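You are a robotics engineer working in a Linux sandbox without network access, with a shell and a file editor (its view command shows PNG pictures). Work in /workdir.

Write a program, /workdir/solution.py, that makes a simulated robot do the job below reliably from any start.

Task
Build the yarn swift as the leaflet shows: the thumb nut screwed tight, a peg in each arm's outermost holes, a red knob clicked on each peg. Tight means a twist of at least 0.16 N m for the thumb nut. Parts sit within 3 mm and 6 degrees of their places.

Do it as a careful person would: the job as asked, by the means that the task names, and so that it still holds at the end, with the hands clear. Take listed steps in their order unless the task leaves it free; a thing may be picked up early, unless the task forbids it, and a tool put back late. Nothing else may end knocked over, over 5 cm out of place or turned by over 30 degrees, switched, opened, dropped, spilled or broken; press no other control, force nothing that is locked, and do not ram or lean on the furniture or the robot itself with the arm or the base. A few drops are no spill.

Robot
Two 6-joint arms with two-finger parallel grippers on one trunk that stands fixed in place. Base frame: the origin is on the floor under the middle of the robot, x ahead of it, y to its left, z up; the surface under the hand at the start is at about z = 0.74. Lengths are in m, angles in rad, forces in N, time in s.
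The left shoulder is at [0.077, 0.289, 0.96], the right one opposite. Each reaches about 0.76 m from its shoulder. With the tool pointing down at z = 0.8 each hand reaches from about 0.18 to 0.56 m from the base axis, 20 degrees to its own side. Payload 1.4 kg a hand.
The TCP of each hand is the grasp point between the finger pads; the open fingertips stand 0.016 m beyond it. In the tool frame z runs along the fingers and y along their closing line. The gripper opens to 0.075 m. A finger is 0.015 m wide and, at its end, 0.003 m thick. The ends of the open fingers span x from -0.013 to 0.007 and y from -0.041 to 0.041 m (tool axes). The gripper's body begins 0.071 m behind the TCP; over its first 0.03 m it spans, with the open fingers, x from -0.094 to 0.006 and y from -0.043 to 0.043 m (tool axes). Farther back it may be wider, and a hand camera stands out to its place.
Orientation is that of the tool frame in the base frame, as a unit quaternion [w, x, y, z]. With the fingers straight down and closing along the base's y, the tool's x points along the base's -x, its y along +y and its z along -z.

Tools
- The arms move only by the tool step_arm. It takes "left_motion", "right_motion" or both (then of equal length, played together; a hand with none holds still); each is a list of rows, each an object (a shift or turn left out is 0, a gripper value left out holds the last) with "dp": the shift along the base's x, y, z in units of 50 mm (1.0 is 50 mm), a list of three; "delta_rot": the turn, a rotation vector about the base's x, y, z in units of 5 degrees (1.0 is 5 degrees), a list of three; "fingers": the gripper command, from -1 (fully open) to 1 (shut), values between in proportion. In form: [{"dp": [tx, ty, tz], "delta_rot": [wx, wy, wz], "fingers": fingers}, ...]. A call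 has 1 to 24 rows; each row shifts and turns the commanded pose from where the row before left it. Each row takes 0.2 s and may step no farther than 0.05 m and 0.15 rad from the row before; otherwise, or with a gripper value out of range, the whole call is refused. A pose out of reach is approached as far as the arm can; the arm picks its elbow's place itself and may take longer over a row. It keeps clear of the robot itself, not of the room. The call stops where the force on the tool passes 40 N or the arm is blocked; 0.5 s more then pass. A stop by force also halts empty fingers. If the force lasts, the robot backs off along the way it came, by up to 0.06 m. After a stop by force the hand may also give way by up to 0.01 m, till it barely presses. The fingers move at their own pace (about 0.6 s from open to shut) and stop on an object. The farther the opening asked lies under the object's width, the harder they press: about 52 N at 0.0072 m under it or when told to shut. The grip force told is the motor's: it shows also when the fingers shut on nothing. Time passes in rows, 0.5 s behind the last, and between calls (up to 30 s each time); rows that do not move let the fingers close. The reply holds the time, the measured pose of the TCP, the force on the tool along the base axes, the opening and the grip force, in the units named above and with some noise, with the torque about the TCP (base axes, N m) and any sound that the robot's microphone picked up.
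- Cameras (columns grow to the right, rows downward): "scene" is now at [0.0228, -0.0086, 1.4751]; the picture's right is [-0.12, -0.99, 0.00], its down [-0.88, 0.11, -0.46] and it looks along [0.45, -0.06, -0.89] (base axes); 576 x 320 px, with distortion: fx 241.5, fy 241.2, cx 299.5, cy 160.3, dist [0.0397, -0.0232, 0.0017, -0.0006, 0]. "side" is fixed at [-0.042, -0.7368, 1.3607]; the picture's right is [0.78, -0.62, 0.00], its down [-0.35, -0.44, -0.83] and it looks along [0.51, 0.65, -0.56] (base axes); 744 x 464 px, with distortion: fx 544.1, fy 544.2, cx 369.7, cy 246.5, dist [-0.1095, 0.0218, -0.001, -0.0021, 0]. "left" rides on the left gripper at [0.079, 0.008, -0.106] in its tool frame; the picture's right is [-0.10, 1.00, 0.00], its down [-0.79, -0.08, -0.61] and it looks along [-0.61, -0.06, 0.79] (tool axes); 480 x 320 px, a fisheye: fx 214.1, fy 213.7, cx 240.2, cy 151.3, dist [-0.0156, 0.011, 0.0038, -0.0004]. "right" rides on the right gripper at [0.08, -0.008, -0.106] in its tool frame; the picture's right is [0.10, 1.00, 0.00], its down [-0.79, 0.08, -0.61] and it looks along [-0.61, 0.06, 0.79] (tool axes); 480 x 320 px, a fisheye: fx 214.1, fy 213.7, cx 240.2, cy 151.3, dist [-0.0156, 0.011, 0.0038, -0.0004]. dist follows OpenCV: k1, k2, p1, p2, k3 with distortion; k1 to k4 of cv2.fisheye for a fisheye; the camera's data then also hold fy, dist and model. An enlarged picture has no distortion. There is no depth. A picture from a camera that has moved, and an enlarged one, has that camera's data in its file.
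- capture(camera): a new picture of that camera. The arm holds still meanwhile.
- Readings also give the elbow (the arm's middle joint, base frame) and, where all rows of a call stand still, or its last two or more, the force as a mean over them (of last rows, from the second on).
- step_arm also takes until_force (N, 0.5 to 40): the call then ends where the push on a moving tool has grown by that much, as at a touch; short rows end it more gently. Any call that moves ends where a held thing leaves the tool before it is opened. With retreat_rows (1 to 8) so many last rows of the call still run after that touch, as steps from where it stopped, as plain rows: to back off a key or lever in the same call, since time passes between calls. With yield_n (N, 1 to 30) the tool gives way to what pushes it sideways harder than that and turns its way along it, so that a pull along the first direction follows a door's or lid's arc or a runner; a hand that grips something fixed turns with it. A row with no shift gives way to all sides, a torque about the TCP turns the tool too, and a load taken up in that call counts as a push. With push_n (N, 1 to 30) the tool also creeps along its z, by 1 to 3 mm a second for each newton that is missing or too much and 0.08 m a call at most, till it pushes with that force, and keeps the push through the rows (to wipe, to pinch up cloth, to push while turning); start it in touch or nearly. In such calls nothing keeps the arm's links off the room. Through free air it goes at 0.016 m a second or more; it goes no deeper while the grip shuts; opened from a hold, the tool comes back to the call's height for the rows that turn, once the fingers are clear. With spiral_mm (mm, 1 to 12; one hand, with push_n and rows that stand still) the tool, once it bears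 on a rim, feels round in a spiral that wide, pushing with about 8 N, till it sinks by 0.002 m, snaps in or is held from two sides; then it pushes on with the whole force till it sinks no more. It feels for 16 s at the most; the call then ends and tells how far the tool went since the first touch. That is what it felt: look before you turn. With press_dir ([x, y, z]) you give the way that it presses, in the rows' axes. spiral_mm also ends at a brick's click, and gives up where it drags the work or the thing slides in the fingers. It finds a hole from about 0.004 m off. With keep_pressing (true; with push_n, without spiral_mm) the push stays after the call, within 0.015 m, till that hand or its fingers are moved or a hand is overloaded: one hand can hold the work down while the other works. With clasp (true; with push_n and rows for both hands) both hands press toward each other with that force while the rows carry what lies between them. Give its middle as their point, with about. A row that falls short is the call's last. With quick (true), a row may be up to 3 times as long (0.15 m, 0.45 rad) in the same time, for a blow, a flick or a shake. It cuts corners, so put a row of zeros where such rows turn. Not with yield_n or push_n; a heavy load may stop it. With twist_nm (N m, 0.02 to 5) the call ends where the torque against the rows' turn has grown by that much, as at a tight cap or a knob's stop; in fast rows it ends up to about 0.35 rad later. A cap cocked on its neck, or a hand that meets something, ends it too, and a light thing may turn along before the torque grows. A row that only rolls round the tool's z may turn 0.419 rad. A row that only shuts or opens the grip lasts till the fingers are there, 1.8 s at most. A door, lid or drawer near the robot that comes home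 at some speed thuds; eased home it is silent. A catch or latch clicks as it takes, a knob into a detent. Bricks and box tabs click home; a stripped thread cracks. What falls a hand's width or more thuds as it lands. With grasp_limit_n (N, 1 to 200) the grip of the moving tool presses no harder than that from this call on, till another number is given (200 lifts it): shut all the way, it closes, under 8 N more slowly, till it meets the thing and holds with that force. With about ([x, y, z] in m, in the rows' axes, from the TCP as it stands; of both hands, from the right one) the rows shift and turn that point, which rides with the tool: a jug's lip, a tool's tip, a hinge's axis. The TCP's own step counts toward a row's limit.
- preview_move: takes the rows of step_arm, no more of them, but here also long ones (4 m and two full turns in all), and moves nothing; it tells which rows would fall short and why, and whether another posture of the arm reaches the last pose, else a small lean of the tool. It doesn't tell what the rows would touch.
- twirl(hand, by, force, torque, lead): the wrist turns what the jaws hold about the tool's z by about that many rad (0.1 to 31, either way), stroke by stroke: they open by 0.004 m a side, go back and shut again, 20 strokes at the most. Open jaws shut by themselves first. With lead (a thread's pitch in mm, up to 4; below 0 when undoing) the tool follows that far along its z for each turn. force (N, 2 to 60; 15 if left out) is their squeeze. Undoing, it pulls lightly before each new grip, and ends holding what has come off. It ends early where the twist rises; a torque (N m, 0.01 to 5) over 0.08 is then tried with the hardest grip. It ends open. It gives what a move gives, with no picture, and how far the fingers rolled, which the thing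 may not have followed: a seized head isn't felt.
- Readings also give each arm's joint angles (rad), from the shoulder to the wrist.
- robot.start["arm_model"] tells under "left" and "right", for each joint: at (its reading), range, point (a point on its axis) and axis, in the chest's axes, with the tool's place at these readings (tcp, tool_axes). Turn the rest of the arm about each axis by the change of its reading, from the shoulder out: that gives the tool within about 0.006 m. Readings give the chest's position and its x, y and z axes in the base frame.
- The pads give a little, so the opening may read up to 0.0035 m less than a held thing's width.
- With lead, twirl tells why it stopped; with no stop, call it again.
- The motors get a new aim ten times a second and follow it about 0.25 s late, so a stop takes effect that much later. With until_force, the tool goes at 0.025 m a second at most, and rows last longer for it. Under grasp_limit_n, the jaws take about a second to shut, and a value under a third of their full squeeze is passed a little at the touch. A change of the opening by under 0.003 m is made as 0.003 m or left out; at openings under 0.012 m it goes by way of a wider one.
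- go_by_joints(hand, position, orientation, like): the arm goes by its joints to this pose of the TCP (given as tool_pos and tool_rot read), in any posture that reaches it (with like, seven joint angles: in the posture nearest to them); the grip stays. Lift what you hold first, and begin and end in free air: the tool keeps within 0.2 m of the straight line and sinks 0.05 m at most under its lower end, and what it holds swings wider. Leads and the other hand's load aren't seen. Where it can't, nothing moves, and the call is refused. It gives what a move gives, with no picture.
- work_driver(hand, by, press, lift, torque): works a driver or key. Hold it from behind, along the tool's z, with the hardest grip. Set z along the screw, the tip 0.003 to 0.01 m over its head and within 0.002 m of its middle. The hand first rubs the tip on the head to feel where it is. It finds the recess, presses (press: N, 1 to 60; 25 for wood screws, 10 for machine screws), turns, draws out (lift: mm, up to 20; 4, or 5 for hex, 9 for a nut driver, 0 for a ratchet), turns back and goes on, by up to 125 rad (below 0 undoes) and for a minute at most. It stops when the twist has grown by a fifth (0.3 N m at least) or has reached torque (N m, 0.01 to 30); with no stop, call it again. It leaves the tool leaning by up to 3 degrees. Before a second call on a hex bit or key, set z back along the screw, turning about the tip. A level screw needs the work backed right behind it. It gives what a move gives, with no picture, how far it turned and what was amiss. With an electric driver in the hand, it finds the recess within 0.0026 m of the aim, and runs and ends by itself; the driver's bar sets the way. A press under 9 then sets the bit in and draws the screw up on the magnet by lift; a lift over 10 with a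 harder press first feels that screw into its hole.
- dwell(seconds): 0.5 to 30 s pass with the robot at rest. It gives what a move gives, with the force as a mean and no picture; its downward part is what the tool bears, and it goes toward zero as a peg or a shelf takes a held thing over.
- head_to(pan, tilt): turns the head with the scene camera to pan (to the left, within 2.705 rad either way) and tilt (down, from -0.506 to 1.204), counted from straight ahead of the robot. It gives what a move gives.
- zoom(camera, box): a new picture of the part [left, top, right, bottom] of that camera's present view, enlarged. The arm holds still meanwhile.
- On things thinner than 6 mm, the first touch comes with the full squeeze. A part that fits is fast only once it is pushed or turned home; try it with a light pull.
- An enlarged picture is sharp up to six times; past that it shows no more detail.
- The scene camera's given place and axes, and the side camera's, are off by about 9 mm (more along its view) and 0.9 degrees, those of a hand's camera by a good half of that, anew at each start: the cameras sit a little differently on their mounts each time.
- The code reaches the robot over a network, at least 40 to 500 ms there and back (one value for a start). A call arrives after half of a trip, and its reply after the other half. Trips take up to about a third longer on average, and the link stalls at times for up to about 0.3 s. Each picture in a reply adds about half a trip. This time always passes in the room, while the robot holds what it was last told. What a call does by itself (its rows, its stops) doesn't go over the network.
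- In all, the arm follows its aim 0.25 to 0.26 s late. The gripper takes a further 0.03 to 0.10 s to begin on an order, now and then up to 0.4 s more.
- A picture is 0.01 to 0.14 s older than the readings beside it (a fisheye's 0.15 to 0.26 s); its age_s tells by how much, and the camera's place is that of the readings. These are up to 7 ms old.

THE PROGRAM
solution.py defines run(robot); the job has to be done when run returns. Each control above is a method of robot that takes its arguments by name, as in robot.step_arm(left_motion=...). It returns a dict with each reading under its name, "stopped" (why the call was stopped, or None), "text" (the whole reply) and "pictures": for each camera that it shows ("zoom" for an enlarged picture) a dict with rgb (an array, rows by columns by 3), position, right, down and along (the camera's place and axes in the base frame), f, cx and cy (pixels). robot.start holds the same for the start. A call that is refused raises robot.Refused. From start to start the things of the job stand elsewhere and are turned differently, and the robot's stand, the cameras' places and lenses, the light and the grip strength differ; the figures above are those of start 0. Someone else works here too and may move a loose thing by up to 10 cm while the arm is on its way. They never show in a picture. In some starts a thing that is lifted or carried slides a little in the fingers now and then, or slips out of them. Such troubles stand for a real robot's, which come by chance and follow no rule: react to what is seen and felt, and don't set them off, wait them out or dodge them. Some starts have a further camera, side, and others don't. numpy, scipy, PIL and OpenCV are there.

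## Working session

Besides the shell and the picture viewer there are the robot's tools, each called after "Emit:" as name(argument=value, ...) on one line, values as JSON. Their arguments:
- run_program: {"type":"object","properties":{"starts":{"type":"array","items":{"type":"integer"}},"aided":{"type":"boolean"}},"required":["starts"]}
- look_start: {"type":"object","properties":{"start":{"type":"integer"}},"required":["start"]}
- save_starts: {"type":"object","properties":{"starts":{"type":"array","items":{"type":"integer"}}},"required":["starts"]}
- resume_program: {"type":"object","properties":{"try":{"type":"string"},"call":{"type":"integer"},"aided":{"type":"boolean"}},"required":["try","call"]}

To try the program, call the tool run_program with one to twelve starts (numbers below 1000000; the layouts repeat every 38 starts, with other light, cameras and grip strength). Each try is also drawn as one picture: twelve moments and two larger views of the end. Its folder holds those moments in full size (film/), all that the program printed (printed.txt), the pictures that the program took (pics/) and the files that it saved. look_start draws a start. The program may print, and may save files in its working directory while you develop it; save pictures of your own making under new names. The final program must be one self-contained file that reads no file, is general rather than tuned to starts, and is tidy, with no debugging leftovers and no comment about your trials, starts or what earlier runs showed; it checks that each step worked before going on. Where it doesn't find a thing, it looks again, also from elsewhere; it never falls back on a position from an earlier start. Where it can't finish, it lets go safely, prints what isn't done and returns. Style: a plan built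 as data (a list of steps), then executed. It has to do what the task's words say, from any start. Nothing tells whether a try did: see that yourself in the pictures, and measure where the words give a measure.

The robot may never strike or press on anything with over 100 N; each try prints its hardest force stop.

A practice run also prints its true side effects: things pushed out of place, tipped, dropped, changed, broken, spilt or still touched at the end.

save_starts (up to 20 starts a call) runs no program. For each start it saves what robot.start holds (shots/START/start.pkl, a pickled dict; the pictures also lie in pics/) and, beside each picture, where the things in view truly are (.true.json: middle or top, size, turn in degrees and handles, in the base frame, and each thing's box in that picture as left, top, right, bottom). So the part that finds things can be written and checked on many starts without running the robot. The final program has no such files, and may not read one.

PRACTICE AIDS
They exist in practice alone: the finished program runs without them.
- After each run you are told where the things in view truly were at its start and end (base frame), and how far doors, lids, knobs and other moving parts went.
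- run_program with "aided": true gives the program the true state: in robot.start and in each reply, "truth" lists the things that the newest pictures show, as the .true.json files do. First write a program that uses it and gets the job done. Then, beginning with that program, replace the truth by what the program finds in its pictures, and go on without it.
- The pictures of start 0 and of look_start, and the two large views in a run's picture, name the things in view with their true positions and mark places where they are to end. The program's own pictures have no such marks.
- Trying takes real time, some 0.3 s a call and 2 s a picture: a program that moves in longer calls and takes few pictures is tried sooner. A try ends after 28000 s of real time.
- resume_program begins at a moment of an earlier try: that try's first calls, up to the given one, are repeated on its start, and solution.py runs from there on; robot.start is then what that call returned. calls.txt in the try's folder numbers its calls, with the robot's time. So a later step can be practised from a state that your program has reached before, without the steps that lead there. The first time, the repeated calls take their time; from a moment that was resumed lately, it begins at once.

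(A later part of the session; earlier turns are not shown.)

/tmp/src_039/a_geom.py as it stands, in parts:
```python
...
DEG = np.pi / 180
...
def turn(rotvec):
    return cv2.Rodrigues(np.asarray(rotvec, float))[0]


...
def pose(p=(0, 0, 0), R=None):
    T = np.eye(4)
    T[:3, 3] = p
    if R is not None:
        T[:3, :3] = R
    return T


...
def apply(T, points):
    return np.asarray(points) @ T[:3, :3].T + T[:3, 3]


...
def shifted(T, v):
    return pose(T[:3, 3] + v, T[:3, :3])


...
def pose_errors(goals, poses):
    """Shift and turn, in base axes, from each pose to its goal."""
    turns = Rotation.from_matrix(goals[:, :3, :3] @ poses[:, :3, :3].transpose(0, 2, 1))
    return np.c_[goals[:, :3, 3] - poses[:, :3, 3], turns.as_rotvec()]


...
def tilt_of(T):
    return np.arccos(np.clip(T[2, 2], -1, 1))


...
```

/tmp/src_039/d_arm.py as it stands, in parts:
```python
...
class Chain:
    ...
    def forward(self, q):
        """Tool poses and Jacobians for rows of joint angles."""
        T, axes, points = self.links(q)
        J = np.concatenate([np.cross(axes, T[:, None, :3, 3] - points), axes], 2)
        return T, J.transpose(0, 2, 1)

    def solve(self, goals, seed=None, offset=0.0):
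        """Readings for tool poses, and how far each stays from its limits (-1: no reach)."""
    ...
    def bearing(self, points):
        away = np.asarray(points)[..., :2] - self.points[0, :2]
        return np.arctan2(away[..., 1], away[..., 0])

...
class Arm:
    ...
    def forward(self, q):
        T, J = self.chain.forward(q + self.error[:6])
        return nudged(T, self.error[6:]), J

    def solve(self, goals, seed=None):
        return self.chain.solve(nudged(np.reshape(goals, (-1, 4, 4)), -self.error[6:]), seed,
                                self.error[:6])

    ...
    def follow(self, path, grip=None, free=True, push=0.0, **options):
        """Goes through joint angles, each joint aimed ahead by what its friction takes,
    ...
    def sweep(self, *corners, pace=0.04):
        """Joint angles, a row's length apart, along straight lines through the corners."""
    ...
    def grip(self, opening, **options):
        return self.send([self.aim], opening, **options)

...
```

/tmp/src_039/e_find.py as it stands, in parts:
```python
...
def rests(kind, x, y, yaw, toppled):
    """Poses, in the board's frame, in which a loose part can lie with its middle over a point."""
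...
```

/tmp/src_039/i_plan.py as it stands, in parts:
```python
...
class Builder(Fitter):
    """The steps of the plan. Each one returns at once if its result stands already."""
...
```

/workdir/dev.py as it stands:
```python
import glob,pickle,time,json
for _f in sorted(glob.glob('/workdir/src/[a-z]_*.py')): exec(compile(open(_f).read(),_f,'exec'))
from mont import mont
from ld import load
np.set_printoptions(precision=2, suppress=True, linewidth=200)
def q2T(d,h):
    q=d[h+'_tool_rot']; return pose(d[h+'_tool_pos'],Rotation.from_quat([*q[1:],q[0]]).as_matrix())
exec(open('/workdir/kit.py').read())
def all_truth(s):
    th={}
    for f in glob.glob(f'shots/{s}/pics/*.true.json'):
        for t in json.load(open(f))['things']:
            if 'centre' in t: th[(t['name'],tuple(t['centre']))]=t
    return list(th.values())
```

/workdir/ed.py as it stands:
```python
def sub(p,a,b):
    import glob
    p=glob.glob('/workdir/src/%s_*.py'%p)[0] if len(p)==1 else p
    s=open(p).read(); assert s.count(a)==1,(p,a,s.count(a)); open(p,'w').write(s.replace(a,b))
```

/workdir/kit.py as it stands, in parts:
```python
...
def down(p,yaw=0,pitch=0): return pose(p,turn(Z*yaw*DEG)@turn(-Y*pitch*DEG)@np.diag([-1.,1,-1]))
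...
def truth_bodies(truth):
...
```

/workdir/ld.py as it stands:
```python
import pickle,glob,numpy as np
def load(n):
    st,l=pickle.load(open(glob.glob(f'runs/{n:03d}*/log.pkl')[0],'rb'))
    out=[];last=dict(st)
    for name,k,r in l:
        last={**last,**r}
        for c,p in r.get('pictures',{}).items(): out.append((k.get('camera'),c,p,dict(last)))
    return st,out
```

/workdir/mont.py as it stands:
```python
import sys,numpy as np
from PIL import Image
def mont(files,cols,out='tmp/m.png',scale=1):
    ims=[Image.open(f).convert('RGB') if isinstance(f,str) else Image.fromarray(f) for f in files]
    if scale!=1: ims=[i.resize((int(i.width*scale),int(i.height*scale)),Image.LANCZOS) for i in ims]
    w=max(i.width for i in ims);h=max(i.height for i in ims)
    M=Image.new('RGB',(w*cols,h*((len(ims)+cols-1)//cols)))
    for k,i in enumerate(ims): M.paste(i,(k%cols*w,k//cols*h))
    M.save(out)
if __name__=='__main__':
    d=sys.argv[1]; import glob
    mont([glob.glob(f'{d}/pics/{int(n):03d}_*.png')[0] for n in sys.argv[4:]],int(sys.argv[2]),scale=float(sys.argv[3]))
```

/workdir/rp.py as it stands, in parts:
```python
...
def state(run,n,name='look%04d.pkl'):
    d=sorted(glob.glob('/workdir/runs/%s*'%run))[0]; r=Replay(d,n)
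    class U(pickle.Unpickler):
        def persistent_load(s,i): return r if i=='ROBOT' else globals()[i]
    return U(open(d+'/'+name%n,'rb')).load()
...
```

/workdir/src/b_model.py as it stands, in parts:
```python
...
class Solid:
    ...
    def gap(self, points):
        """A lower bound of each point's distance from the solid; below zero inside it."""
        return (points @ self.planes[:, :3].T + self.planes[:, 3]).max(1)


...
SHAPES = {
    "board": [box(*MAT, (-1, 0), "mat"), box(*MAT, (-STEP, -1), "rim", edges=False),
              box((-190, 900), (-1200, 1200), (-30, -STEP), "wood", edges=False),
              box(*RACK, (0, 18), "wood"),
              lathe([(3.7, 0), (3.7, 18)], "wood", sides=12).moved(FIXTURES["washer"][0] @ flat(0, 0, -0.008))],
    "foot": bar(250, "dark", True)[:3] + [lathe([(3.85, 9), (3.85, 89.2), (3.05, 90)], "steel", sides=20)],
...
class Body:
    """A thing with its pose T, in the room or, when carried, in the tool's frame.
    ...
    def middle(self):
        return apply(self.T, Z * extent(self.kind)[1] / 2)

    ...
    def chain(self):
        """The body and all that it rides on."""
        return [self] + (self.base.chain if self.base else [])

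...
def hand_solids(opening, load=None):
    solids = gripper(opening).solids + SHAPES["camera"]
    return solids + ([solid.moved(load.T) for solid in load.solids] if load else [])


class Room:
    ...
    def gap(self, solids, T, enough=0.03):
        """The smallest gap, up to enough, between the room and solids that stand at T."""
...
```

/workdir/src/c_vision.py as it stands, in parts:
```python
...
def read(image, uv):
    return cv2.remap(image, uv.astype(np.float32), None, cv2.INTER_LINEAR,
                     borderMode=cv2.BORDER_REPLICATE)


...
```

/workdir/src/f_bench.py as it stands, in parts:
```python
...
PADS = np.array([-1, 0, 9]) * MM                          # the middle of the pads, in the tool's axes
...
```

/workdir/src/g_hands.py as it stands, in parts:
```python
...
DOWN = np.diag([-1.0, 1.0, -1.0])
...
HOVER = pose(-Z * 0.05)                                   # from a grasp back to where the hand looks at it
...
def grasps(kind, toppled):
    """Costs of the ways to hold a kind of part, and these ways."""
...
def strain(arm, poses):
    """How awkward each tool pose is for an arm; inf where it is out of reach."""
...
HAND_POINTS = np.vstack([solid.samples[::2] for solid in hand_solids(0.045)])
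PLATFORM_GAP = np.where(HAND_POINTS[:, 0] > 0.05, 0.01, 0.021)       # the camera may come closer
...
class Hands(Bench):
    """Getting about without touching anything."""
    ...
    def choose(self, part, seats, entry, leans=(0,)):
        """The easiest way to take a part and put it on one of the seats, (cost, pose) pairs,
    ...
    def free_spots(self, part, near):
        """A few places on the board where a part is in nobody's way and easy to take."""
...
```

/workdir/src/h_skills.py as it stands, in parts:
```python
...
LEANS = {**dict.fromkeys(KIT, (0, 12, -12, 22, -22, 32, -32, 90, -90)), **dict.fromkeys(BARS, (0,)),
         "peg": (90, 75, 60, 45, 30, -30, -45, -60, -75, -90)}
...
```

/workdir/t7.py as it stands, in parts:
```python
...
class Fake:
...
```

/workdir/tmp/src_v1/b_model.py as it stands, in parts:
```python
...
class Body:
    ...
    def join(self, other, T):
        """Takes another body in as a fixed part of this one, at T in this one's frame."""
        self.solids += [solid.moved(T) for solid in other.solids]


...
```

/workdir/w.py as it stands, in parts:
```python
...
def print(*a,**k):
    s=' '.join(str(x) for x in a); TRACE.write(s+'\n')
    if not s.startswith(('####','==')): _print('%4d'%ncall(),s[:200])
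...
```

View /workdir/tmp/m.png

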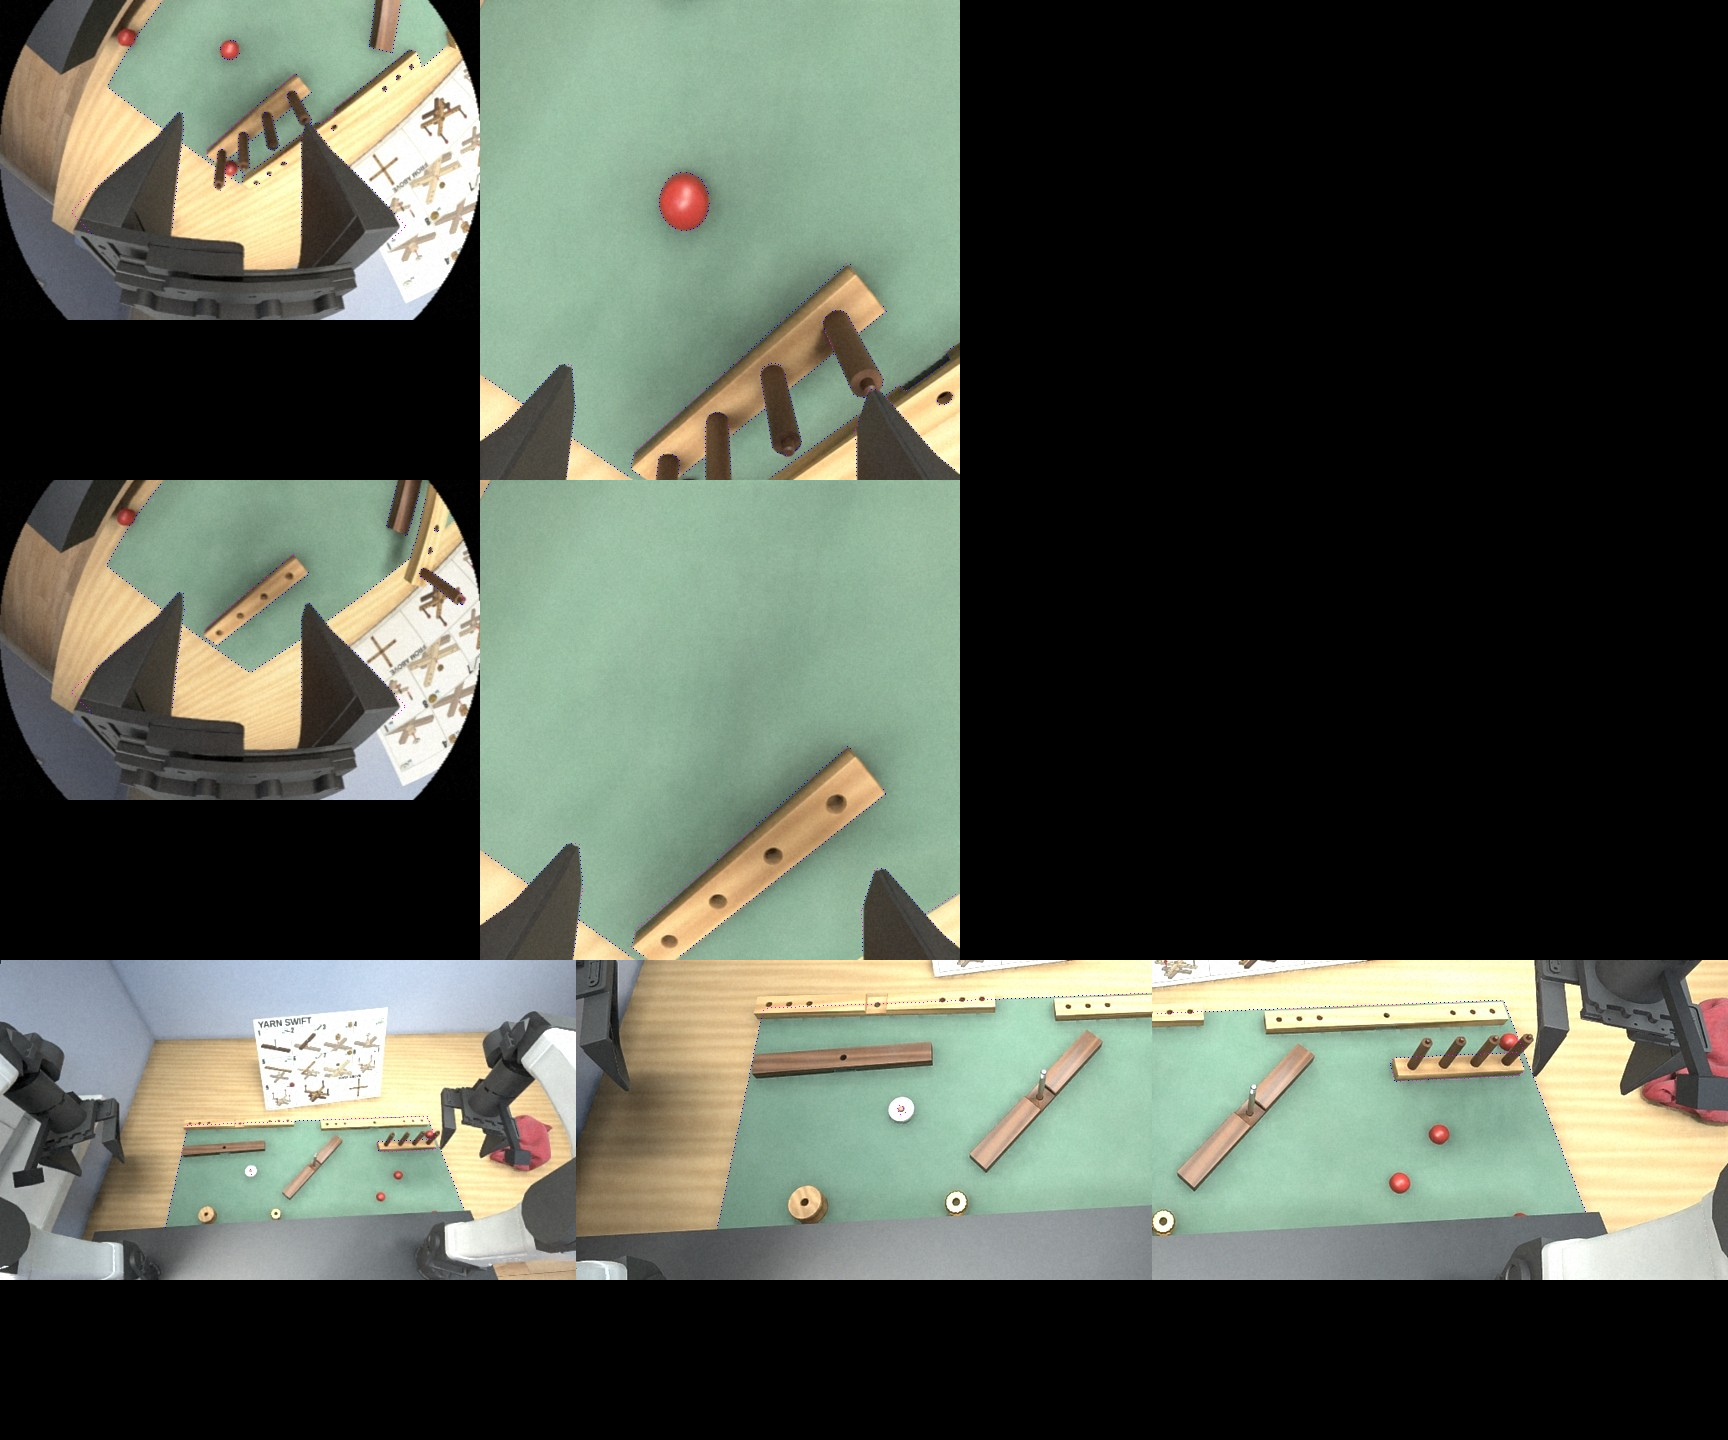

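```bash
cd /workdir && cat rp.py && cat > reach19.py <<'EOF'
exec(open('rp.py').read())
b=state('040_start19',705)
arm=b.arms[1]; print(np.round(arm.error,3), arm.chain.low, arm.chain.high, arm.chain.points[0])
p=np.array([0.174,-0.404,0.754])+[-0.003,0.009,0]
import itertools
room=b.room()
res=[]
ways=[(y,pt,r) for y in range(0,360,10) for pt in range(-70,71,5) for r in (-20,-10,0,10,20)]
Ts=np.array([pose(p,turn(Z*y*DEG)@turn(X*r*DEG)@turn(-Y*pt*DEG)@DOWN)@pose(-PADS) for y,pt,r in ways])
q,m=arm.solve(Ts)
rp=arm.chain.forward(q)[0]
for w,T,qq,mm,R in zip(ways,Ts,q,m,rp):
    if mm>0.0:
        g=SHAPES['platform'][0].gap(apply(R,HAND_POINTS))-PLATFORM_GAP
        if g.min()>-0.008: res.append((w,round(mm,2),round(g.min()*1000),np.round(qq,2).tolist(),round(float(strain(arm,T[None])[0]),1),round(float(strain(arm,(T@HOVER)[None])[0]),1),round(room.gap(hand_solids(0.04),T)*1000)))
print(len(res))
for r in sorted(res,key=lambda r:-min(r[1]*100,r[2]+10))[:25]: print(r)
EOF
python3 reach19.py
```

```text
exec(open('dev.py').read())
import sys
@functools.lru_cache(1)
def logof(d): return pickle.load(open(d+'/log.pkl','rb'))
class Replay(Rec):
    def __init__(s,d,n):
        s.start,log=logof(d); s.log=[]
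        base=0
        import re
        m=re.findall(r"RESUME=\('[^']*', ?(\d+)\)",open(d+'/solution.py').read()); s.base=int(m[-1]) if m else 0
        k=n-s.base; s.q=[]
        while k>0 and log[k-1][0] in('capture','zoom'):
            s.q.insert(0,log[k-1]); k-=1
        s.truth=[t for _,_,r in s.q for t in r.get('truth',[])]
    def __getattr__(s,n):
        if n not in('capture','zoom'): raise AttributeError(n)
        def f(**k):
            r=copy.deepcopy([x for x in s.q if x[0]==n and x[1]['camera']==k['camera']][-1][2]) if k['camera']!='scene' else None
            if r is None:
                while s.q[0][0]!=n or s.q[0][1]['camera']!='scene': s.q.pop(0)
                r=copy.deepcopy(s.q.pop(0)[2])
            for p in r['pictures'].values():
                if p['rgb'].ndim<3: p['rgb']=cv2.imdecode(p['rgb'],1)
            return r
        return f
def state(run,n,name='look%04d.pkl'):
    d=sorted(glob.glob('/workdir/runs/%s*'%run))[0]; r=Replay(d,n)
    class U(pickle.Unpickler):
        def persistent_load(s,i): return r if i=='ROBOT' else globals()[i]
    return U(open(d+'/'+name%n,'rb')).load()
def sv(sight,bodies,scale=1):
    ims=[overlay(sight,bodies,k,scale,step=4) for k in range(len(sight.views))]
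    H=max(i.shape[0] for i in ims); Image.fromarray(np.hstack([np.pad(i,((0,H-i.shape[0]),(0,0),(0,0))) for i in ims])).save('tmp/m.png')Traceback (most recent call last):
  File "/workdir/reach19.py", line 2, in <module>
    b=state('040_start19',705)
  File "<string>", line 30, in state
FileNotFoundError: [Errno 2] No such file or directory: '/workdir/runs/040_start19/look0705.pkl'
```

```bash
cd /workdir && sed -i "s/b=state('040_start19',705)/b=state('040_start19',703)[0]/" reach19.py && python3 reach19.py
```

```text
[ 0.01  0.01 -0.02  0.08  0.04 -0.01  0.01  0.01 -0.01  0.   -0.02  0.  ] [-2.58 -0.2   0.34 -1.54  0.03 -2.06] [3.02 2.06 3.05 1.54 3.11 2.06] [ 0.06 -0.3   0.92]
639
((10, -70, 0), np.float64(0.3), 18, [-0.28, 1.26, 1.78, 1.24, 1.95, -0.14], inf, inf, -20)
((10, -70, -10), np.float64(0.31), 17, [-0.27, 1.26, 1.79, 1.23, 2.0, 0.02], inf, inf, -19)
((20, -70, -10), np.float64(0.38), 17, [-0.18, 1.24, 1.87, 1.16, 2.07, -0.01], inf, inf, -13)
((0, -65, -10), np.float64(0.33), 16, [-0.37, 1.2, 1.8, 1.2, 1.93, 0.02], 0.6, 0.8, -10)
((0, -65, 0), np.float64(0.32), 16, [-0.38, 1.2, 1.79, 1.21, 1.87, -0.14], 0.6, 0.8, -10)
((0, -70, -10), np.float64(0.25), 17, [-0.37, 1.28, 1.72, 1.29, 1.93, 0.06], inf, inf, -21)
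((0, -60, 0), np.float64(0.4), 15, [-0.39, 1.12, 1.86, 1.13, 1.86, -0.17], 0.6, 0.6, -10)
((10, -65, -10), np.float64(0.4), 15, [-0.27, 1.18, 1.87, 1.14, 2.0, -0.02], 0.6, 0.7, -10)
((10, -65, 0), np.float64(0.38), 15, [-0.29, 1.18, 1.85, 1.16, 1.94, -0.18], 0.6, 0.7, -10)
((20, -65, -10), np.float64(0.47), 15, [-0.17, 1.15, 1.94, 1.07, 2.06, -0.06], 0.6, 0.6, -10)
((350, -65, 10), np.float64(0.25), 16, [-0.5, 1.23, 1.71, 1.28, 1.75, -0.27], 0.6, inf, -10)
((0, -70, 0), np.float64(0.24), 17, [-0.38, 1.28, 1.71, 1.3, 1.88, -0.11], inf, inf, -21)
((0, -60, -10), np.float64(0.42), 14, [-0.36, 1.11, 1.88, 1.12, 1.92, -0.01], 0.6, 0.6, -10)
((10, -60, -10), np.float64(0.48), 14, [-0.27, 1.09, 1.94, 1.05, 1.99, -0.06], 0.6, 0.6, -10)
((20, -70, 0), np.float64(0.37), 14, [-0.19, 1.24, 1.86, 1.17, 2.02, -0.18], inf, inf, -14)
((30, -70, -10), np.float64(0.46), 14, [-0.08, 1.22, 1.95, 1.07, 2.14, -0.05], inf, inf, -10)
((340, -60, 10), np.float64(0.3), 14, [-0.6, 1.16, 1.75, 1.24, 1.66, -0.25], 0.6, 0.9, -10)
((340, -60, 20), np.float64(0.27), 14, [-0.63, 1.18, 1.72, 1.27, 1.6, -0.41], 0.6, 1.2, -10)
((350, -65, 0), np.float64(0.27), 14, [-0.48, 1.22, 1.73, 1.26, 1.8, -0.1], 0.6, 1.1, -10)
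((350, -60, 10), np.float64(0.33), 14, [-0.51, 1.15, 1.78, 1.21, 1.73, -0.29], 0.6, 0.8, -10)
((350, -60, 20), np.float64(0.29), 14, [-0.54, 1.17, 1.76, 1.24, 1.67, -0.45], 0.6, 1.0, -10)
((0, -70, -20), np.float64(0.24), 13, [-0.36, 1.29, 1.72, 1.3, 1.98, 0.23], inf, inf, -22)
((0, -65, 10), np.float64(0.3), 13, [-0.4, 1.21, 1.77, 1.24, 1.82, -0.3], 0.6, 0.9, -10)
((0, -55, 0), np.float64(0.48), 13, [-0.39, 1.03, 1.93, 1.05, 1.85, -0.21], 0.6, 0.6, -9)
((10, -70, -20), np.float64(0.3), 13, [-0.26, 1.27, 1.79, 1.23, 2.05, 0.2], inf, inf, -19)
```

```bash
cd /workdir && cat dry.sh; cat dev.py | head -70; python3 - <<'EOF'
import json,glob,numpy as np
for s in range(20):
    T={}
    for f in sorted(glob.glob('shots/%d/pics/*.true.json'%s)):
        t=json.load(open(f))
        for x in (t if isinstance(t,list) else t.get('things',t)):
            if 'centre' in x: T[(x['name'],tuple(np.round(x['centre'],2)))]=x
    B=[x for x in T.values() if 'board' in x['name']][0]['centre']
    print(s,np.round(np.array(B[:2])*1000).astype(int).tolist(),*['%s(%d,%d%s)'%(x['name'].split()[-1][:2],*np.round((np.array(x['centre'])-B)[:2]*1000),' t%d'%x['tilt'] if x.get('tilt') else '') for x in sorted(T.values(),key=lambda x:x['name']) if x['name'] in('peg knob','thumb nut','swift spacer')])
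EOF
```

```text
#!/bin/bash
# dry.sh S... : planner dry run on two cores
cd /workdir; A=(); B=(); i=0; for s in "$@"; do if (( i++ % 2 )); then B+=($s); else A+=($s); fi; done
(OMP_NUM_THREADS=1 python3 t7.py ${A[@]} > tmp/a.txt 2>&1 & OMP_NUM_THREADS=1 python3 t7.py ${B[@]} > tmp/b.txt 2>&1; wait)
cat tmp/a.txt tmp/b.txt | sed -e 's/ along 0 roll 0//g; s/ along 0 roll -0//g; s/pitch /p/g; s/along /a/g; s/roll /r/g; s/ r0\]/]/g' | cut -c1-900
import glob,pickle,time,json
for _f in sorted(glob.glob('/workdir/src/[a-z]_*.py')): exec(compile(open(_f).read(),_f,'exec'))
from mont import mont
from ld import load
np.set_printoptions(precision=2, suppress=True, linewidth=200)
def q2T(d,h):
    q=d[h+'_tool_rot']; return pose(d[h+'_tool_pos'],Rotation.from_quat([*q[1:],q[0]]).as_matrix())
exec(open('/workdir/kit.py').read())
def all_truth(s):
    th={}
    for f in glob.glob(f'shots/{s}/pics/*.true.json'):
        for t in json.load(open(f))['things']:
            if 'centre' in t: th[(t['name'],tuple(t['centre']))]=t
    return list(th.values())
0 [495, -80] kn(21,-421 t28) kn(-28,-146) kn(-151,-353) kn(-178,-135) sp(-178,120 t15) nu(-90,167)
1 [445, -80] kn(-170,-260 t30) kn(7,-330) kn(-93,-223) kn(10,-129) sp(-179,260 t15) nu(-141,192)
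2 [445, 20] kn(-139,-59) kn(72,-144) kn(-138,-345) kn(-52,-424) sp(-75,140) nu(-154,207)Traceback (most recent call last):
  File "<stdin>", line 8, in <module>
IndexError: list index out of range
```

```bash
cd /workdir && python3 - <<'EOF'
import json,glob,numpy as np
for s in range(20):
    T={}
    for f in sorted(glob.glob('shots/%d/pics/*.true.json'%s)):
        for x in json.load(open(f))['things']:
            if 'centre' in x: T[(x['name'],tuple(np.round(x['centre'],2)))]=x
    B=np.array([x for x in T.values() if 'swift foot' in x['name']][0]['centre'])+[0.01,0,0]
    print(s,np.round(B[:2]*1000).astype(int).tolist(),*['%s(%d,%d%s)'%(x['name'].split()[-1][:2],*np.round((np.array(x['centre'])-B)[:2]*1000),' t%d'%x['tilt'] if x.get('tilt') else '') for x in sorted(T.values(),key=lambda x:x['name']) if x['name'] in('peg knob','thumb nut','swift spacer')])
EOF
cat t7.py; cat kit.py
```

```text
0 [495, -80] kn(21,-421 t28) kn(-28,-146) kn(-151,-353) kn(-178,-135) sp(-178,120 t15) nu(-90,167)
1 [445, -80] kn(-170,-260 t30) kn(7,-330) kn(-93,-223) kn(10,-129) sp(-179,260 t15) nu(-141,192)
2 [445, 20] kn(-139,-59) kn(72,-144) kn(-138,-345) kn(-52,-424) sp(-75,140) nu(-154,207)
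exec(open('dev.py').read())
import sys
class Fake:
    def __init__(s,S): s.start=pickle.load(open(f'shots/{S}/start.pkl','rb'))
def desc(p):
    if p.cost==np.inf: return 'NONE'
    G=inv(p.stance)@p.at; z=G[:3,2]; arm=p.arm
    return 'c%.1f %s pitch %d along %d roll %d'%(p.cost,arm.hand[0],round(np.degrees(np.arctan2(z[0],-z[2]))),apply(G,PADS)[0]*1000,np.degrees(np.arcsin(G[2,1])))
if __name__=='__main__':
  for S in map(int,sys.argv[1:]):
    t0=time.time(); b=Builder(Fake(S)); b.bodies=truth_bodies(all_truth(S)); foot=b.one('foot'); print(S,foot.p,b.missing()); out=[]
    def take(plan):
        out.append('%s[%s]'%(plan.part.kind,desc(plan))); b.last=plan
        if plan.part.kind=="foot": plan.arm.load=plan.part
        return True
    def set_down(arm,seats):
        if arm.load: arm.load=None
        p=b.last; old=p.part.T; p.part.T=flat(*seats[0 if len(seats)==1 else p.seat][1][:3,3],yaw_of(p.put)); out.append('-> %s %d'%(np.round((p.part.p-old[:3,3])[:2]*1000),wrap(yaw_of(p.part.T)-yaw_of(old),np.pi)/DEG))
    def turn_arms(angle,within=7*DEG):
        r=b.one('lower arm')
        if abs(angle)>within: out.append('TURN %d'%(angle/DEG)); r.place(r.T@flat(0,0,0,angle))
    def insert(arm,base,seat): b.last.part.mount(base,seat); out.append('yaw %d'%(yaw_of(base.T@seat)/DEG)) if b.last.part.kind in BARS else 0
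    def screw(nut):
        arm,way,yaws=b.stroke(nut); out.append('stroke %s %d pitch %d'%(arm.hand[0],np.ptp(yaws)/DEG,np.degrees(np.arctan2(way[0,2],-way[2,2])))); foot.place(foot.T@flat(0,0,0,-30*DEG))
    b.take,b.set_down,b.turn_arms,b.insert,b.screw=take,set_down,turn_arms,insert,screw; b.survey=lambda *a:0
    for name,action,*a in PLAN[1:-1]:
        try: action(b,*a)
        except Setback as e: out.append('FAIL %s %s'%(e,[(np.round((x.p-b.bodies[0].p)*1000),round(tilt_of(x.T)/DEG)) for x in b.loose(a[0])])); break
    print('  ',' '.join(out),'%.0fs'%(time.time()-t0))
import pickle,time
np.set_printoptions(precision=2, suppress=True, linewidth=200)
SPENT=Counter()
class Rec:
    def __init__(s,robot): s.r=robot; s.start=robot.start; s.Refused=robot.Refused; s.log=[]
    def __getattr__(s,n):
        if n.startswith('__') or n=='r': raise AttributeError(n)
        def f(**k):
            t=time.time(); r=getattr(s.r,n)(**k); s.log.append((n,k,r)); SPENT[n]+=time.time()-t; return r
        return f
    def save(s): pickle.dump((s.start,s.log),open('log.pkl','wb'))
def down(p,yaw=0,pitch=0): return pose(p,turn(Z*yaw*DEG)@turn(-Y*pitch*DEG)@np.diag([-1.,1,-1]))
def err(goal,T): return pose_errors(goal[None],T[None])[0]*np.r_[[1000]*3,[57.3]*3]
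def truth_bodies(truth):
    out=[]; seen=set()
    w=[t for t in truth if t['name']=='thrust washer'][0]['centre']; o=np.array([w[0]+.01,w[1]-.19,.749])
    for t in truth:
        if 'yaw' not in t or (t['name'],tuple(t['centre'])) in seen: continue
        seen.add((t['name'],tuple(t['centre'])))
        c=np.array(t['centre']); n=t['name']; yaw=t['yaw']*DEG
        k={'cross foot':'cross foot','swift spacer':'spacer','thrust washer':'washer','thumb nut':'nut','swift peg':'peg','peg knob':'knob'}.get(n)
        if n=='swift arm': k='upper arm' if t['tilt']>90 else 'lower arm'
        if not k: continue
        R=turn(Z*yaw)
        if 5<t['tilt']<170:
            d=c-o; out_=np.array([-1.,0,0]) if d[0]<-140 else np.array([1.,0,0]) if d[0]>160 else np.array([0,np.sign(d[1]),0])
            out_=np.array([-1.,0,0]) if d[0]<-.14 else np.array([1.,0,0]) if d[0]>.16 else out_
            if t['tilt']>80: out_=heading(yaw)
            R=turn(np.cross(Z,out_)*t['tilt']*DEG)@turn(Z*np.arctan2(out_[1],out_[0]))
        out.append(Body(k,pose(c-R[:,2]*t['size'][2]/2,R),spread([3,3,.5],[.3,.3,3])))
    return [Body('board',flat(*o)),Body('foot',flat(*o,-45*DEG),spread([3,3,.5],[.3,.3,3]))]+out
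def overlay(s,bodies,k=0,scale=2,reach=3,crop=None,step=4):
    v=s.views[k]; im=cv2.resize(v.rgb.astype(np.uint8),None,fx=scale,fy=scale,interpolation=cv2.INTER_CUBIC)
    o=Outline(v,s.place(bodies),None,step)
    if len(o.P):
        off,ok=o.measure(v,reach)
        for uv,d,f in zip(o.uv,off,ok):
            u,w=((uv+0.5)*scale-0.5).round().astype(int)
            im[max(w-(scale>1),0):w+1,max(u-(scale>1),0):u+1]=(0,0,255) if f and abs(d)<1.3 else (255,0,255)
    if crop: im=im[crop[1]*scale:crop[3]*scale,crop[0]*scale:crop[2]*scale]
    return im
def fmt(T): d=untwist(T); return '%s mm %s deg'%(np.round(d[:3]*1000,1),np.round(d[3:]/DEG,2))
from PIL import Image
NPIC=[0]
def show(sight,bodies,tag=''):
    ims=[overlay(sight,bodies,k,1,step=4) for k in range(len(sight.views))]
    H=max(i.shape[0] for i in ims); im=np.hstack([np.pad(i,((0,H-i.shape[0]),(0,0),(0,0))) for i in ims])
    NPIC[0]+=1; Image.fromarray(im).save('o%02d_%s.png'%(NPIC[0],tag))
def tr(r,name): return [(np.round(np.array(t['centre'])*1000),t['yaw'],t['tilt']) for t in r.get('truth',[]) if t['name']==name]
import io
class _P(pickle.Pickler):
    def persistent_id(s,o):
        if isinstance(o,Rec): return 'ROBOT'
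        if isinstance(o,type) and globals().get(o.__name__) is o and o.__module__ not in ('builtins',) and not o.__module__.startswith(('numpy','scipy')): return o.__name__
def checkpoint(b,tag,extra=None):
    n=BASE[0]+len(b.robot.log); f=open('state_%d.pkl'%n,'wb')
    _P(f).dump((b,extra)); print('== checkpoint',tag,'call',n)
BASE=[0]
def restore(r,run,n):
    import glob
    class U(pickle.Unpickler):
        def persistent_load(s,i): return r if i=='ROBOT' else globals()[i]
    BASE[0]=n; return U(open(glob.glob('/workdir/runs/%s/state_%d.pkl'%(run,n))[0],'rb')).load()Traceback (most recent call last):
  File "<stdin>", line 7, in <module>
IndexError: list index out of range
```

```bash
cd /workdir && python3 - <<'EOF'
import json,glob,numpy as np
for s in range(20):
    T={}
    for f in sorted(glob.glob('shots/%d/pics/*.true.json'%s)):
        for x in json.load(open(f))['things']:
            if 'centre' in x: T[(x['name'],tuple(np.round(x['centre'],2)))]=x
    B=np.array([x for x in T.values() if 'washer' in x['name']][0]['centre'])+[0.01,-0.19,0]
    print(s,np.round(B[:2]*1000).astype(int).tolist(),*['%s(%d,%d%s)'%(x['name'].split()[-1][:2],*np.round((np.array(x['centre'])-B)[:2]*1000),' t%d'%x['tilt'] if x.get('tilt') else '') for x in sorted(T.values(),key=lambda x:x['name']) if x['name'] in('peg knob','thumb nut','swift spacer')])
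EOF
```

```text
0 [485, -80] kn(31,-421 t28) kn(-18,-146) kn(-141,-353) kn(-168,-135) sp(-168,120 t15) nu(-80,167)
1 [435, -80] kn(-160,-260 t30) kn(17,-330) kn(-83,-223) kn(20,-129) sp(-169,260 t15) nu(-131,192)
2 [435, 20] kn(-129,-59) kn(82,-144) kn(-128,-345) kn(-42,-424) sp(-65,140) nu(-144,207)
3 [485, -130] kn(71,-188) kn(-29,-375) kn(19,-383) kn(3,-327) sp(-98,233) nu(-2,352)
4 [385, -130] kn(-129,-78) kn(-4,-231) kn(-147,-363) kn(-42,-337) sp(-140,267) nu(-72,270)
5 [435, -130] kn(-17,-360) kn(-117,-403) kn(-121,-211) kn(-163,-340) sp(-97,244) nu(-105,147)
6 [435, 20] kn(-147,-390) kn(-7,-223) kn(-77,-365) kn(-139,-51) sp(-162,129 t21) nu(-172,288 t90)
7 [335, -30] kn(190,-273) kn(78,-188) kn(-106,-218) kn(-82,-147) sp(-15,361) nu(-96,272)
8 [385, 70] kn(-141,-306) kn(-145,-24) kn(95,-130) kn(94,-285) sp(-159,276 t24) nu(7,368)
9 [385, -30] kn(-42,-430) kn(-38,-153) kn(-142,6) kn(-103,-234) sp(1,309) nu(-66,350)
10 [485, -30] kn(-103,-220) kn(-141,-336) kn(-139,-398) kn(-55,-365) sp(4,339) nu(-168,-28)
11 [385, -80] kn(44,-145) kn(98,-269) kn(-160,-42 t31) kn(2,-197) sp(-159,130 t24) nu(-145,288)
12 [435, 70] kn(-137,-36) kn(-91,-226) kn(30,-141) kn(-48,-275) sp(-130,300) nu(-137,174)
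13 [485, 70] kn(-162,-80 t27) kn(76,-125) kn(-85,-390) kn(-147,-123) sp(-110,295) nu(-19,264)
14 [435, -80] kn(11,-268) kn(-122,-273) kn(-105,-149) kn(-159,-327 t34) sp(-163,242 t19) nu(-27,297)
15 [385, 20] kn(94,-328) kn(57,-171) kn(-142,41) kn(-58,-153) sp(-149,181) nu(-131,246)
16 [485, -80] kn(-133,6) kn(10,-299) kn(-120,-390) kn(60,-420 t31) sp(-125,174) nu(-134,101)
17 [485, 20] kn(-74,-249) kn(-142,-370) kn(-160,-266 t29) kn(59,-130) sp(-163,87 t19) nu(-123,271)
18 [385, -30] kn(60,-127) kn(-42,-262) kn(-78,-138) kn(-18,-165) sp(-17,343) nu(-71,269)
19 [335, -80] kn(92,-388) kn(-103,-182) kn(-42,-249) kn(-161,-324 t28) sp(-131,297) nu(-137,116)
```

```bash
cd /workdir && python3 - <<'EOF'
from ed import sub
sub('g','''def grasps(kind, toppled):
''','''def grasps(kind, toppled, askew):
''')
sub('g','''                for pitch in range(-44, 45, 8)]
''','''                for pitch in (range(-76, 77, 8) if askew and not toppled else range(-44, 45, 8))]
''')
sub('g','''grasps(part.kind, part.toppled)''','''grasps(part.kind, part.toppled, part.askew)''')
EOF
cat > near.py <<'EOF'
"""graspability of small parts along the near edge in the nearest layouts"""
exec(open('t7.py').read().split("if __name__")[0])
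b=Builder(Fake(19)); full=truth_bodies(all_truth(19))
base=[x for x in full if x.kind in('board','foot','washer','peg')]
for kind in sys.argv[1:]:
  for rx,top in ((-0.140,0),(-0.152,0),(-0.160,0),(-0.168,0),(-0.174,0))+((( -0.172,1),(-0.14,1)) if kind!='spacer' else ()):
    for k,_ in enumerate(rests(kind,rx,0,0.5,top)):
        row=[]
        for y in ((-0.46,-0.40,-0.34,-0.28,-0.2,-0.1,0.0) if kind=='knob' else (0.0,0.1,0.2,0.28,0.34,0.40)):
            part=Body(kind,base[0].T@rests(kind,rx,max(y-base[0].p[1],-0.4),0.5,top)[k]); b.bodies=base+[part]
            p=b.choose(part,b.free_spots(part,part.p),0.01,LEANS[kind])
            row.append('   --    ' if p.cost==np.inf else '%4.1f%s w%3d'%(p.cost,p.arm.hand[0],np.degrees(np.arccos(-p.at[2,2]))))
        print(kind,'x%d z%d t%2d'%(part.middle[0]*1000,part.p[2]*1000,tilt_of(part.T)/DEG),' | '.join(row),flush=True)
EOF
(OMP_NUM_THREADS=1 timeout 550 python3 near.py knob > tmp/a.txt 2>&1 & OMP_NUM_THREADS=1 timeout 550 python3 near.py spacer nut > tmp/b.txt 2>&1; wait); cat tmp/a.txt tmp/b.txt
```

```text
knob x195 z749 t 0  4.0r w  4 |  4.8r w 11 |  5.9r w 11 |  5.6r w 19 |  5.4r w 19 |  4.5l w 11 |  3.9l w 11
knob x183 z749 t 0  4.3r w 11 |  5.6r w 11 |    --     |  6.0r w 19 |  5.5r w 19 |  5.4l w 19 |  4.8l w 19
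knob x183 z747 t35  7.1r w 40 |    --     |    --     |    --     |    --     |    --     |    --    
knob x175 z740 t 0    --     |    --     |    --     |    --     |    --     |    --     |    --    
knob x175 z746 t29  6.8r w 37 |    --     |    --     |    --     | 15.2r w 30 |    --     | 41.5r w 30
knob x167 z740 t 0    --     |    --     |    --     |    --     |    --     |    --     |    --    
knob x161 z740 t 0 10.5r w 44 |    --     |    --     |    --     |    --     |    --     |    --    
knob x163 z752 t90    --     |    --     |    --     |    --     |    --     |    --     |    --    
knob x195 z761 t90 12.6r w 18 | 13.2r w 18 | 13.3r w 18 |  9.0r w 38 | 11.0r w 18 | 10.5r w 18 | 10.3r w 18
spacer x195 z740 t 0  3.9l w 11 |  3.9l w 11 |  4.5l w 11 |  5.0l w 19 |  5.7l w 20 |  4.8l w 19
spacer x183 z740 t 0  4.8l w 19 |  4.7l w 19 |  4.9l w 19 |  5.4l w 19 |  7.4l w 25 |  5.1l w 19
Traceback (most recent call last):
  File "/workdir/near.py", line 10, in <module>
    part=Body(kind,base[0].T@rests(kind,rx,max(y-base[0].p[1],-0.4),0.5,top)[k]); b.bodies=base+[part]
                             ~~~~~~~~~~~~~~~~~~~~~~~~~~~~~~~~~~~~~~~~~~~~~~~^^^
IndexError: list index out of range
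```

```bash
cd /workdir && ls -d runs/027*; head -c 3500 runs/027*/printed.txt; echo; grep -n "^def run" -A45 runs/027*/solution.py | tail -50
```

```text
runs/027_start19
every row is in reach
right hand would fall short: row 3 (row 3: the arm would meet the robot's body; short by 0.007 m and 0.0 rad; no clear posture reaches the last pose from here; it does with the tool turned by [-0.017, 0.262, 0.0] rad about the base axes)
right hand would fall short: row 3 (row 3: the arm would meet the robot's body; short by 0.005 m and 0.0 rad; no clear posture reaches the last pose from here)

1074:def run(robot):
1075-    r=Rec(robot); b=Hands(r); L,R=b.arms['left'],b.arms['right']; rng=np.random.default_rng(1); out=[]
1076-    try:
1077-        for a,y in((L,.36),(R,-.38)): a.follow(a.sweep(a.solve(down((.25,y,1.02),np.degrees(a.chain.bearing((.25,y,1)))))[0][0]))
1078-        a=R
1079-        while len(out)<350:
1080-            p=np.array([rng.uniform(.16,.27),rng.uniform(-.52,.1),rng.choice([.765,.765,.8,.85])]); 
1081-            T=pose(p,turn(Y*rng.uniform(-15,40)*DEG)@turn(X*rng.uniform(-20,20)*DEG)@turn(Z*(a.chain.bearing(p)+rng.uniform(-110,110)*DEG))@DOWN)
1082-            q,m=a.solve(T); 
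1083-            if m[0]<.06: continue
1084-            hi=shifted(T,np.array([.1,0,.06])); qh,m=a.solve(hi)
1085-            if m[0]<.03: continue
1086-            P=a.chain.forward(np.array([a.aim,(a.aim+qh[0])/2,qh[0],q[0]]))[0]
1087-            rows=[{'dp':(e[:3]/.05).tolist(),'delta_rot':(e[3:]/5/DEG).tolist(),'fingers':0} for e in pose_errors(P[1:],P[:-1])]
1088-            x=robot.preview_move(right_motion=rows); out.append((T,q[0],x['text']))
1089-            if len(out)<4: print(x['text'][:600])
1090-        pickle.dump(out,open('prev.pkl','wb'))
1091-    finally: r.save()
```

```bash
cd /workdir && cat mk.py && cat > xp.py <<'EOF'
def run(robot):
    b=Hands(robot); L,R=b.arms; rng=np.random.default_rng(2); out=[]
    for a,y in((L,.36),(R,-.38)): a.follow(a.sweep(a.solve(down((.27,y,1.02),np.degrees(a.chain.bearing((.27,y,1)))))[0][0]))
    a=R
    def ok(T,op):
        q,m=a.solve(T); qh,mh=a.solve(shifted(T,np.array([.12,0,.03])))
        if m[0]<.03 or mh[0]<.03: return None
        P=a.chain.forward(np.array([a.aim,(a.aim+qh[0])/2,qh[0],q[0]]))[0]
        rows=[{'dp':(e[:3]/.05).tolist(),'delta_rot':(e[3:]/5/DEG).tolist(),'fingers':1-2*op/.075} for e in pose_errors(P[1:],P[:-1])]
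        return robot.preview_move(right_motion=rows)['text']
    for op in (0.04,0.06):
      a.grip(op)
      n=len(out)
      while len(out)<n+70:
        y,z=rng.uniform(-.44,.1),rng.uniform(.748,.79)
        Rm=turn(Y*rng.uniform(10,52)*DEG)@turn(X*rng.uniform(-12,12)*DEG)@turn(Z*(rng.uniform(-25,25) if rng.random()<.6 else rng.uniform(-180,180))*DEG)@DOWN
        lo,hi=.12,.216; good=True
        for _ in range(6):
            x=(lo+hi)/2; t=ok(pose((x,y,z),Rm),op)
            if t is None: good=False; break
            if 'every row' in t: hi=x
            else: lo=x; why=t
        if good and lo>.12 and hi<.216: out.append((pose(((lo+hi)/2,y,z),Rm),op,why))
    pickle.dump(out,open('prev.pkl','wb')); print(len(out))
EOF
python3 mk.py xp
```

```text
"""python3 mk.py -> final solution.py ; python3 mk.py w [NAME=value ...] -> with dev wrapper"""
import sys,glob
s=''.join(open(f).read() for f in sorted(glob.glob('/workdir/src/[a-z]_*.py')))
if len(sys.argv)>1:
    s+='\n\n'+open('/workdir/kit.py').read()+'\nRESUME=None;UNTIL=99;MAXCALLS=2500;MAXTRIES=9;OVERLAYS=1;STATES=1;SAVEPICS=1\n'+'\n'.join(sys.argv[2:])+'\n'+open('/workdir/w.py').read()
    if sys.argv[1]!='w': s+=open(sys.argv[1]).read()
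open('/workdir/solution.py','w').write(s)
compile(s,'solution.py','exec')Traceback (most recent call last):
  File "/workdir/mk.py", line 6, in <module>
    if sys.argv[1]!='w': s+=open(sys.argv[1]).read()
                            ~~~~^^^^^^^^^^^^^
FileNotFoundError: [Errno 2] No such file or directory: 'xp'
```

Emit:
run_program(starts=[19])

```text
start 19: the program ran to its end; ended at 1439 s after 788 calls; force stops 0; side effects: none; picture: runs/041_start19/film.png
truly, at the start (base frame, m): cross foot middle [0.405, 0.195, 0.758], turned -88.0 degrees; swift spacer middle [0.204, 0.217, 0.766], turned -108.0 degrees; thrust washer middle [0.325, 0.11, 0.76], turned -90.0 degrees; swift arm middle [0.497, 0.155, 0.758], turned -91.0 degrees; swift arm middle [0.475, -0.295, 0.758], turned -90.0 degrees; swift peg middle [0.39, -0.313, 0.796], turned -90.0 degrees; swift peg middle [0.39, -0.358, 0.796], turned -90.0 degrees; swift peg middle [0.39, -0.403, 0.796], turned -90.0 degrees; swift peg middle [0.39, -0.448, 0.796], turned -90.0 degrees; thumb nut middle [0.198, 0.036, 0.758], turned -103.0 degrees; peg knob middle [0.427, -0.468, 0.759], turned 136.0 degrees; peg knob middle [0.232, -0.262, 0.759], turned 58.0 degrees; peg knob middle [0.293, -0.329, 0.759], turned -37.0 degrees; peg knob middle [0.174, -0.404, 0.754], turned -58.0 degrees; swift foot middle [0.335, -0.08, 0.794], turned -45.0 degrees; swift project board middle [0.345, -0.08, 0.753], turned -90.0 degrees
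truly, at the end (base frame, m): cross foot middle [0.363, -0.048, 0.758], turned -136.0 degrees; swift spacer middle [0.364, -0.048, 0.784], turned 106.0 degrees; thrust washer middle [0.364, -0.047, 0.804], turned -119.0 degrees; swift arm middle [0.363, -0.048, 0.816], turned 45.0 degrees; swift arm middle [0.363, -0.048, 0.816], turned -43.0 degrees; swift peg middle [0.476, 0.066, 0.854], turned 15.0 degrees; swift peg middle [0.251, -0.162, 0.854], turned -168.0 degrees; swift peg middle [0.247, 0.061, 0.855], turned 122.0 degrees; swift peg middle [0.48, -0.158, 0.853], turned -178.0 degrees; thumb nut middle [0.363, -0.048, 0.836], turned 149.0 degrees; peg knob middle [0.251, -0.162, 0.901], turned -56.0 degrees; peg knob middle [0.476, 0.066, 0.901], turned -85.0 degrees; peg knob middle [0.48, -0.158, 0.9], turned 99.0 degrees; peg knob middle [0.173, -0.404, 0.754], turned -59.0 degrees; swift project board middle [0.345, -0.08, 0.753], turned -90.0 degrees; swift foot middle [0.363, -0.048, 0.794], turned -47.0 degrees
 168 put the arm with its notch up on the bolt: the lower arm has left the fingers
 686 click knob 4 onto a peg: no hand can take the knob
 741 click knob 4 onto a peg: the knob is not where it was
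 785 click knob 4 onto a peg: the knob is not where it was
 788 Not done: click knob 4 onto a peg; turn the arms into line with the feet; take the hands away and check the swift
 788 total calls 788 real 2235s cpu 156 {'head_to': 1, 'step_arm': 1818, 'capture': 121, 'zoom': 141}
```

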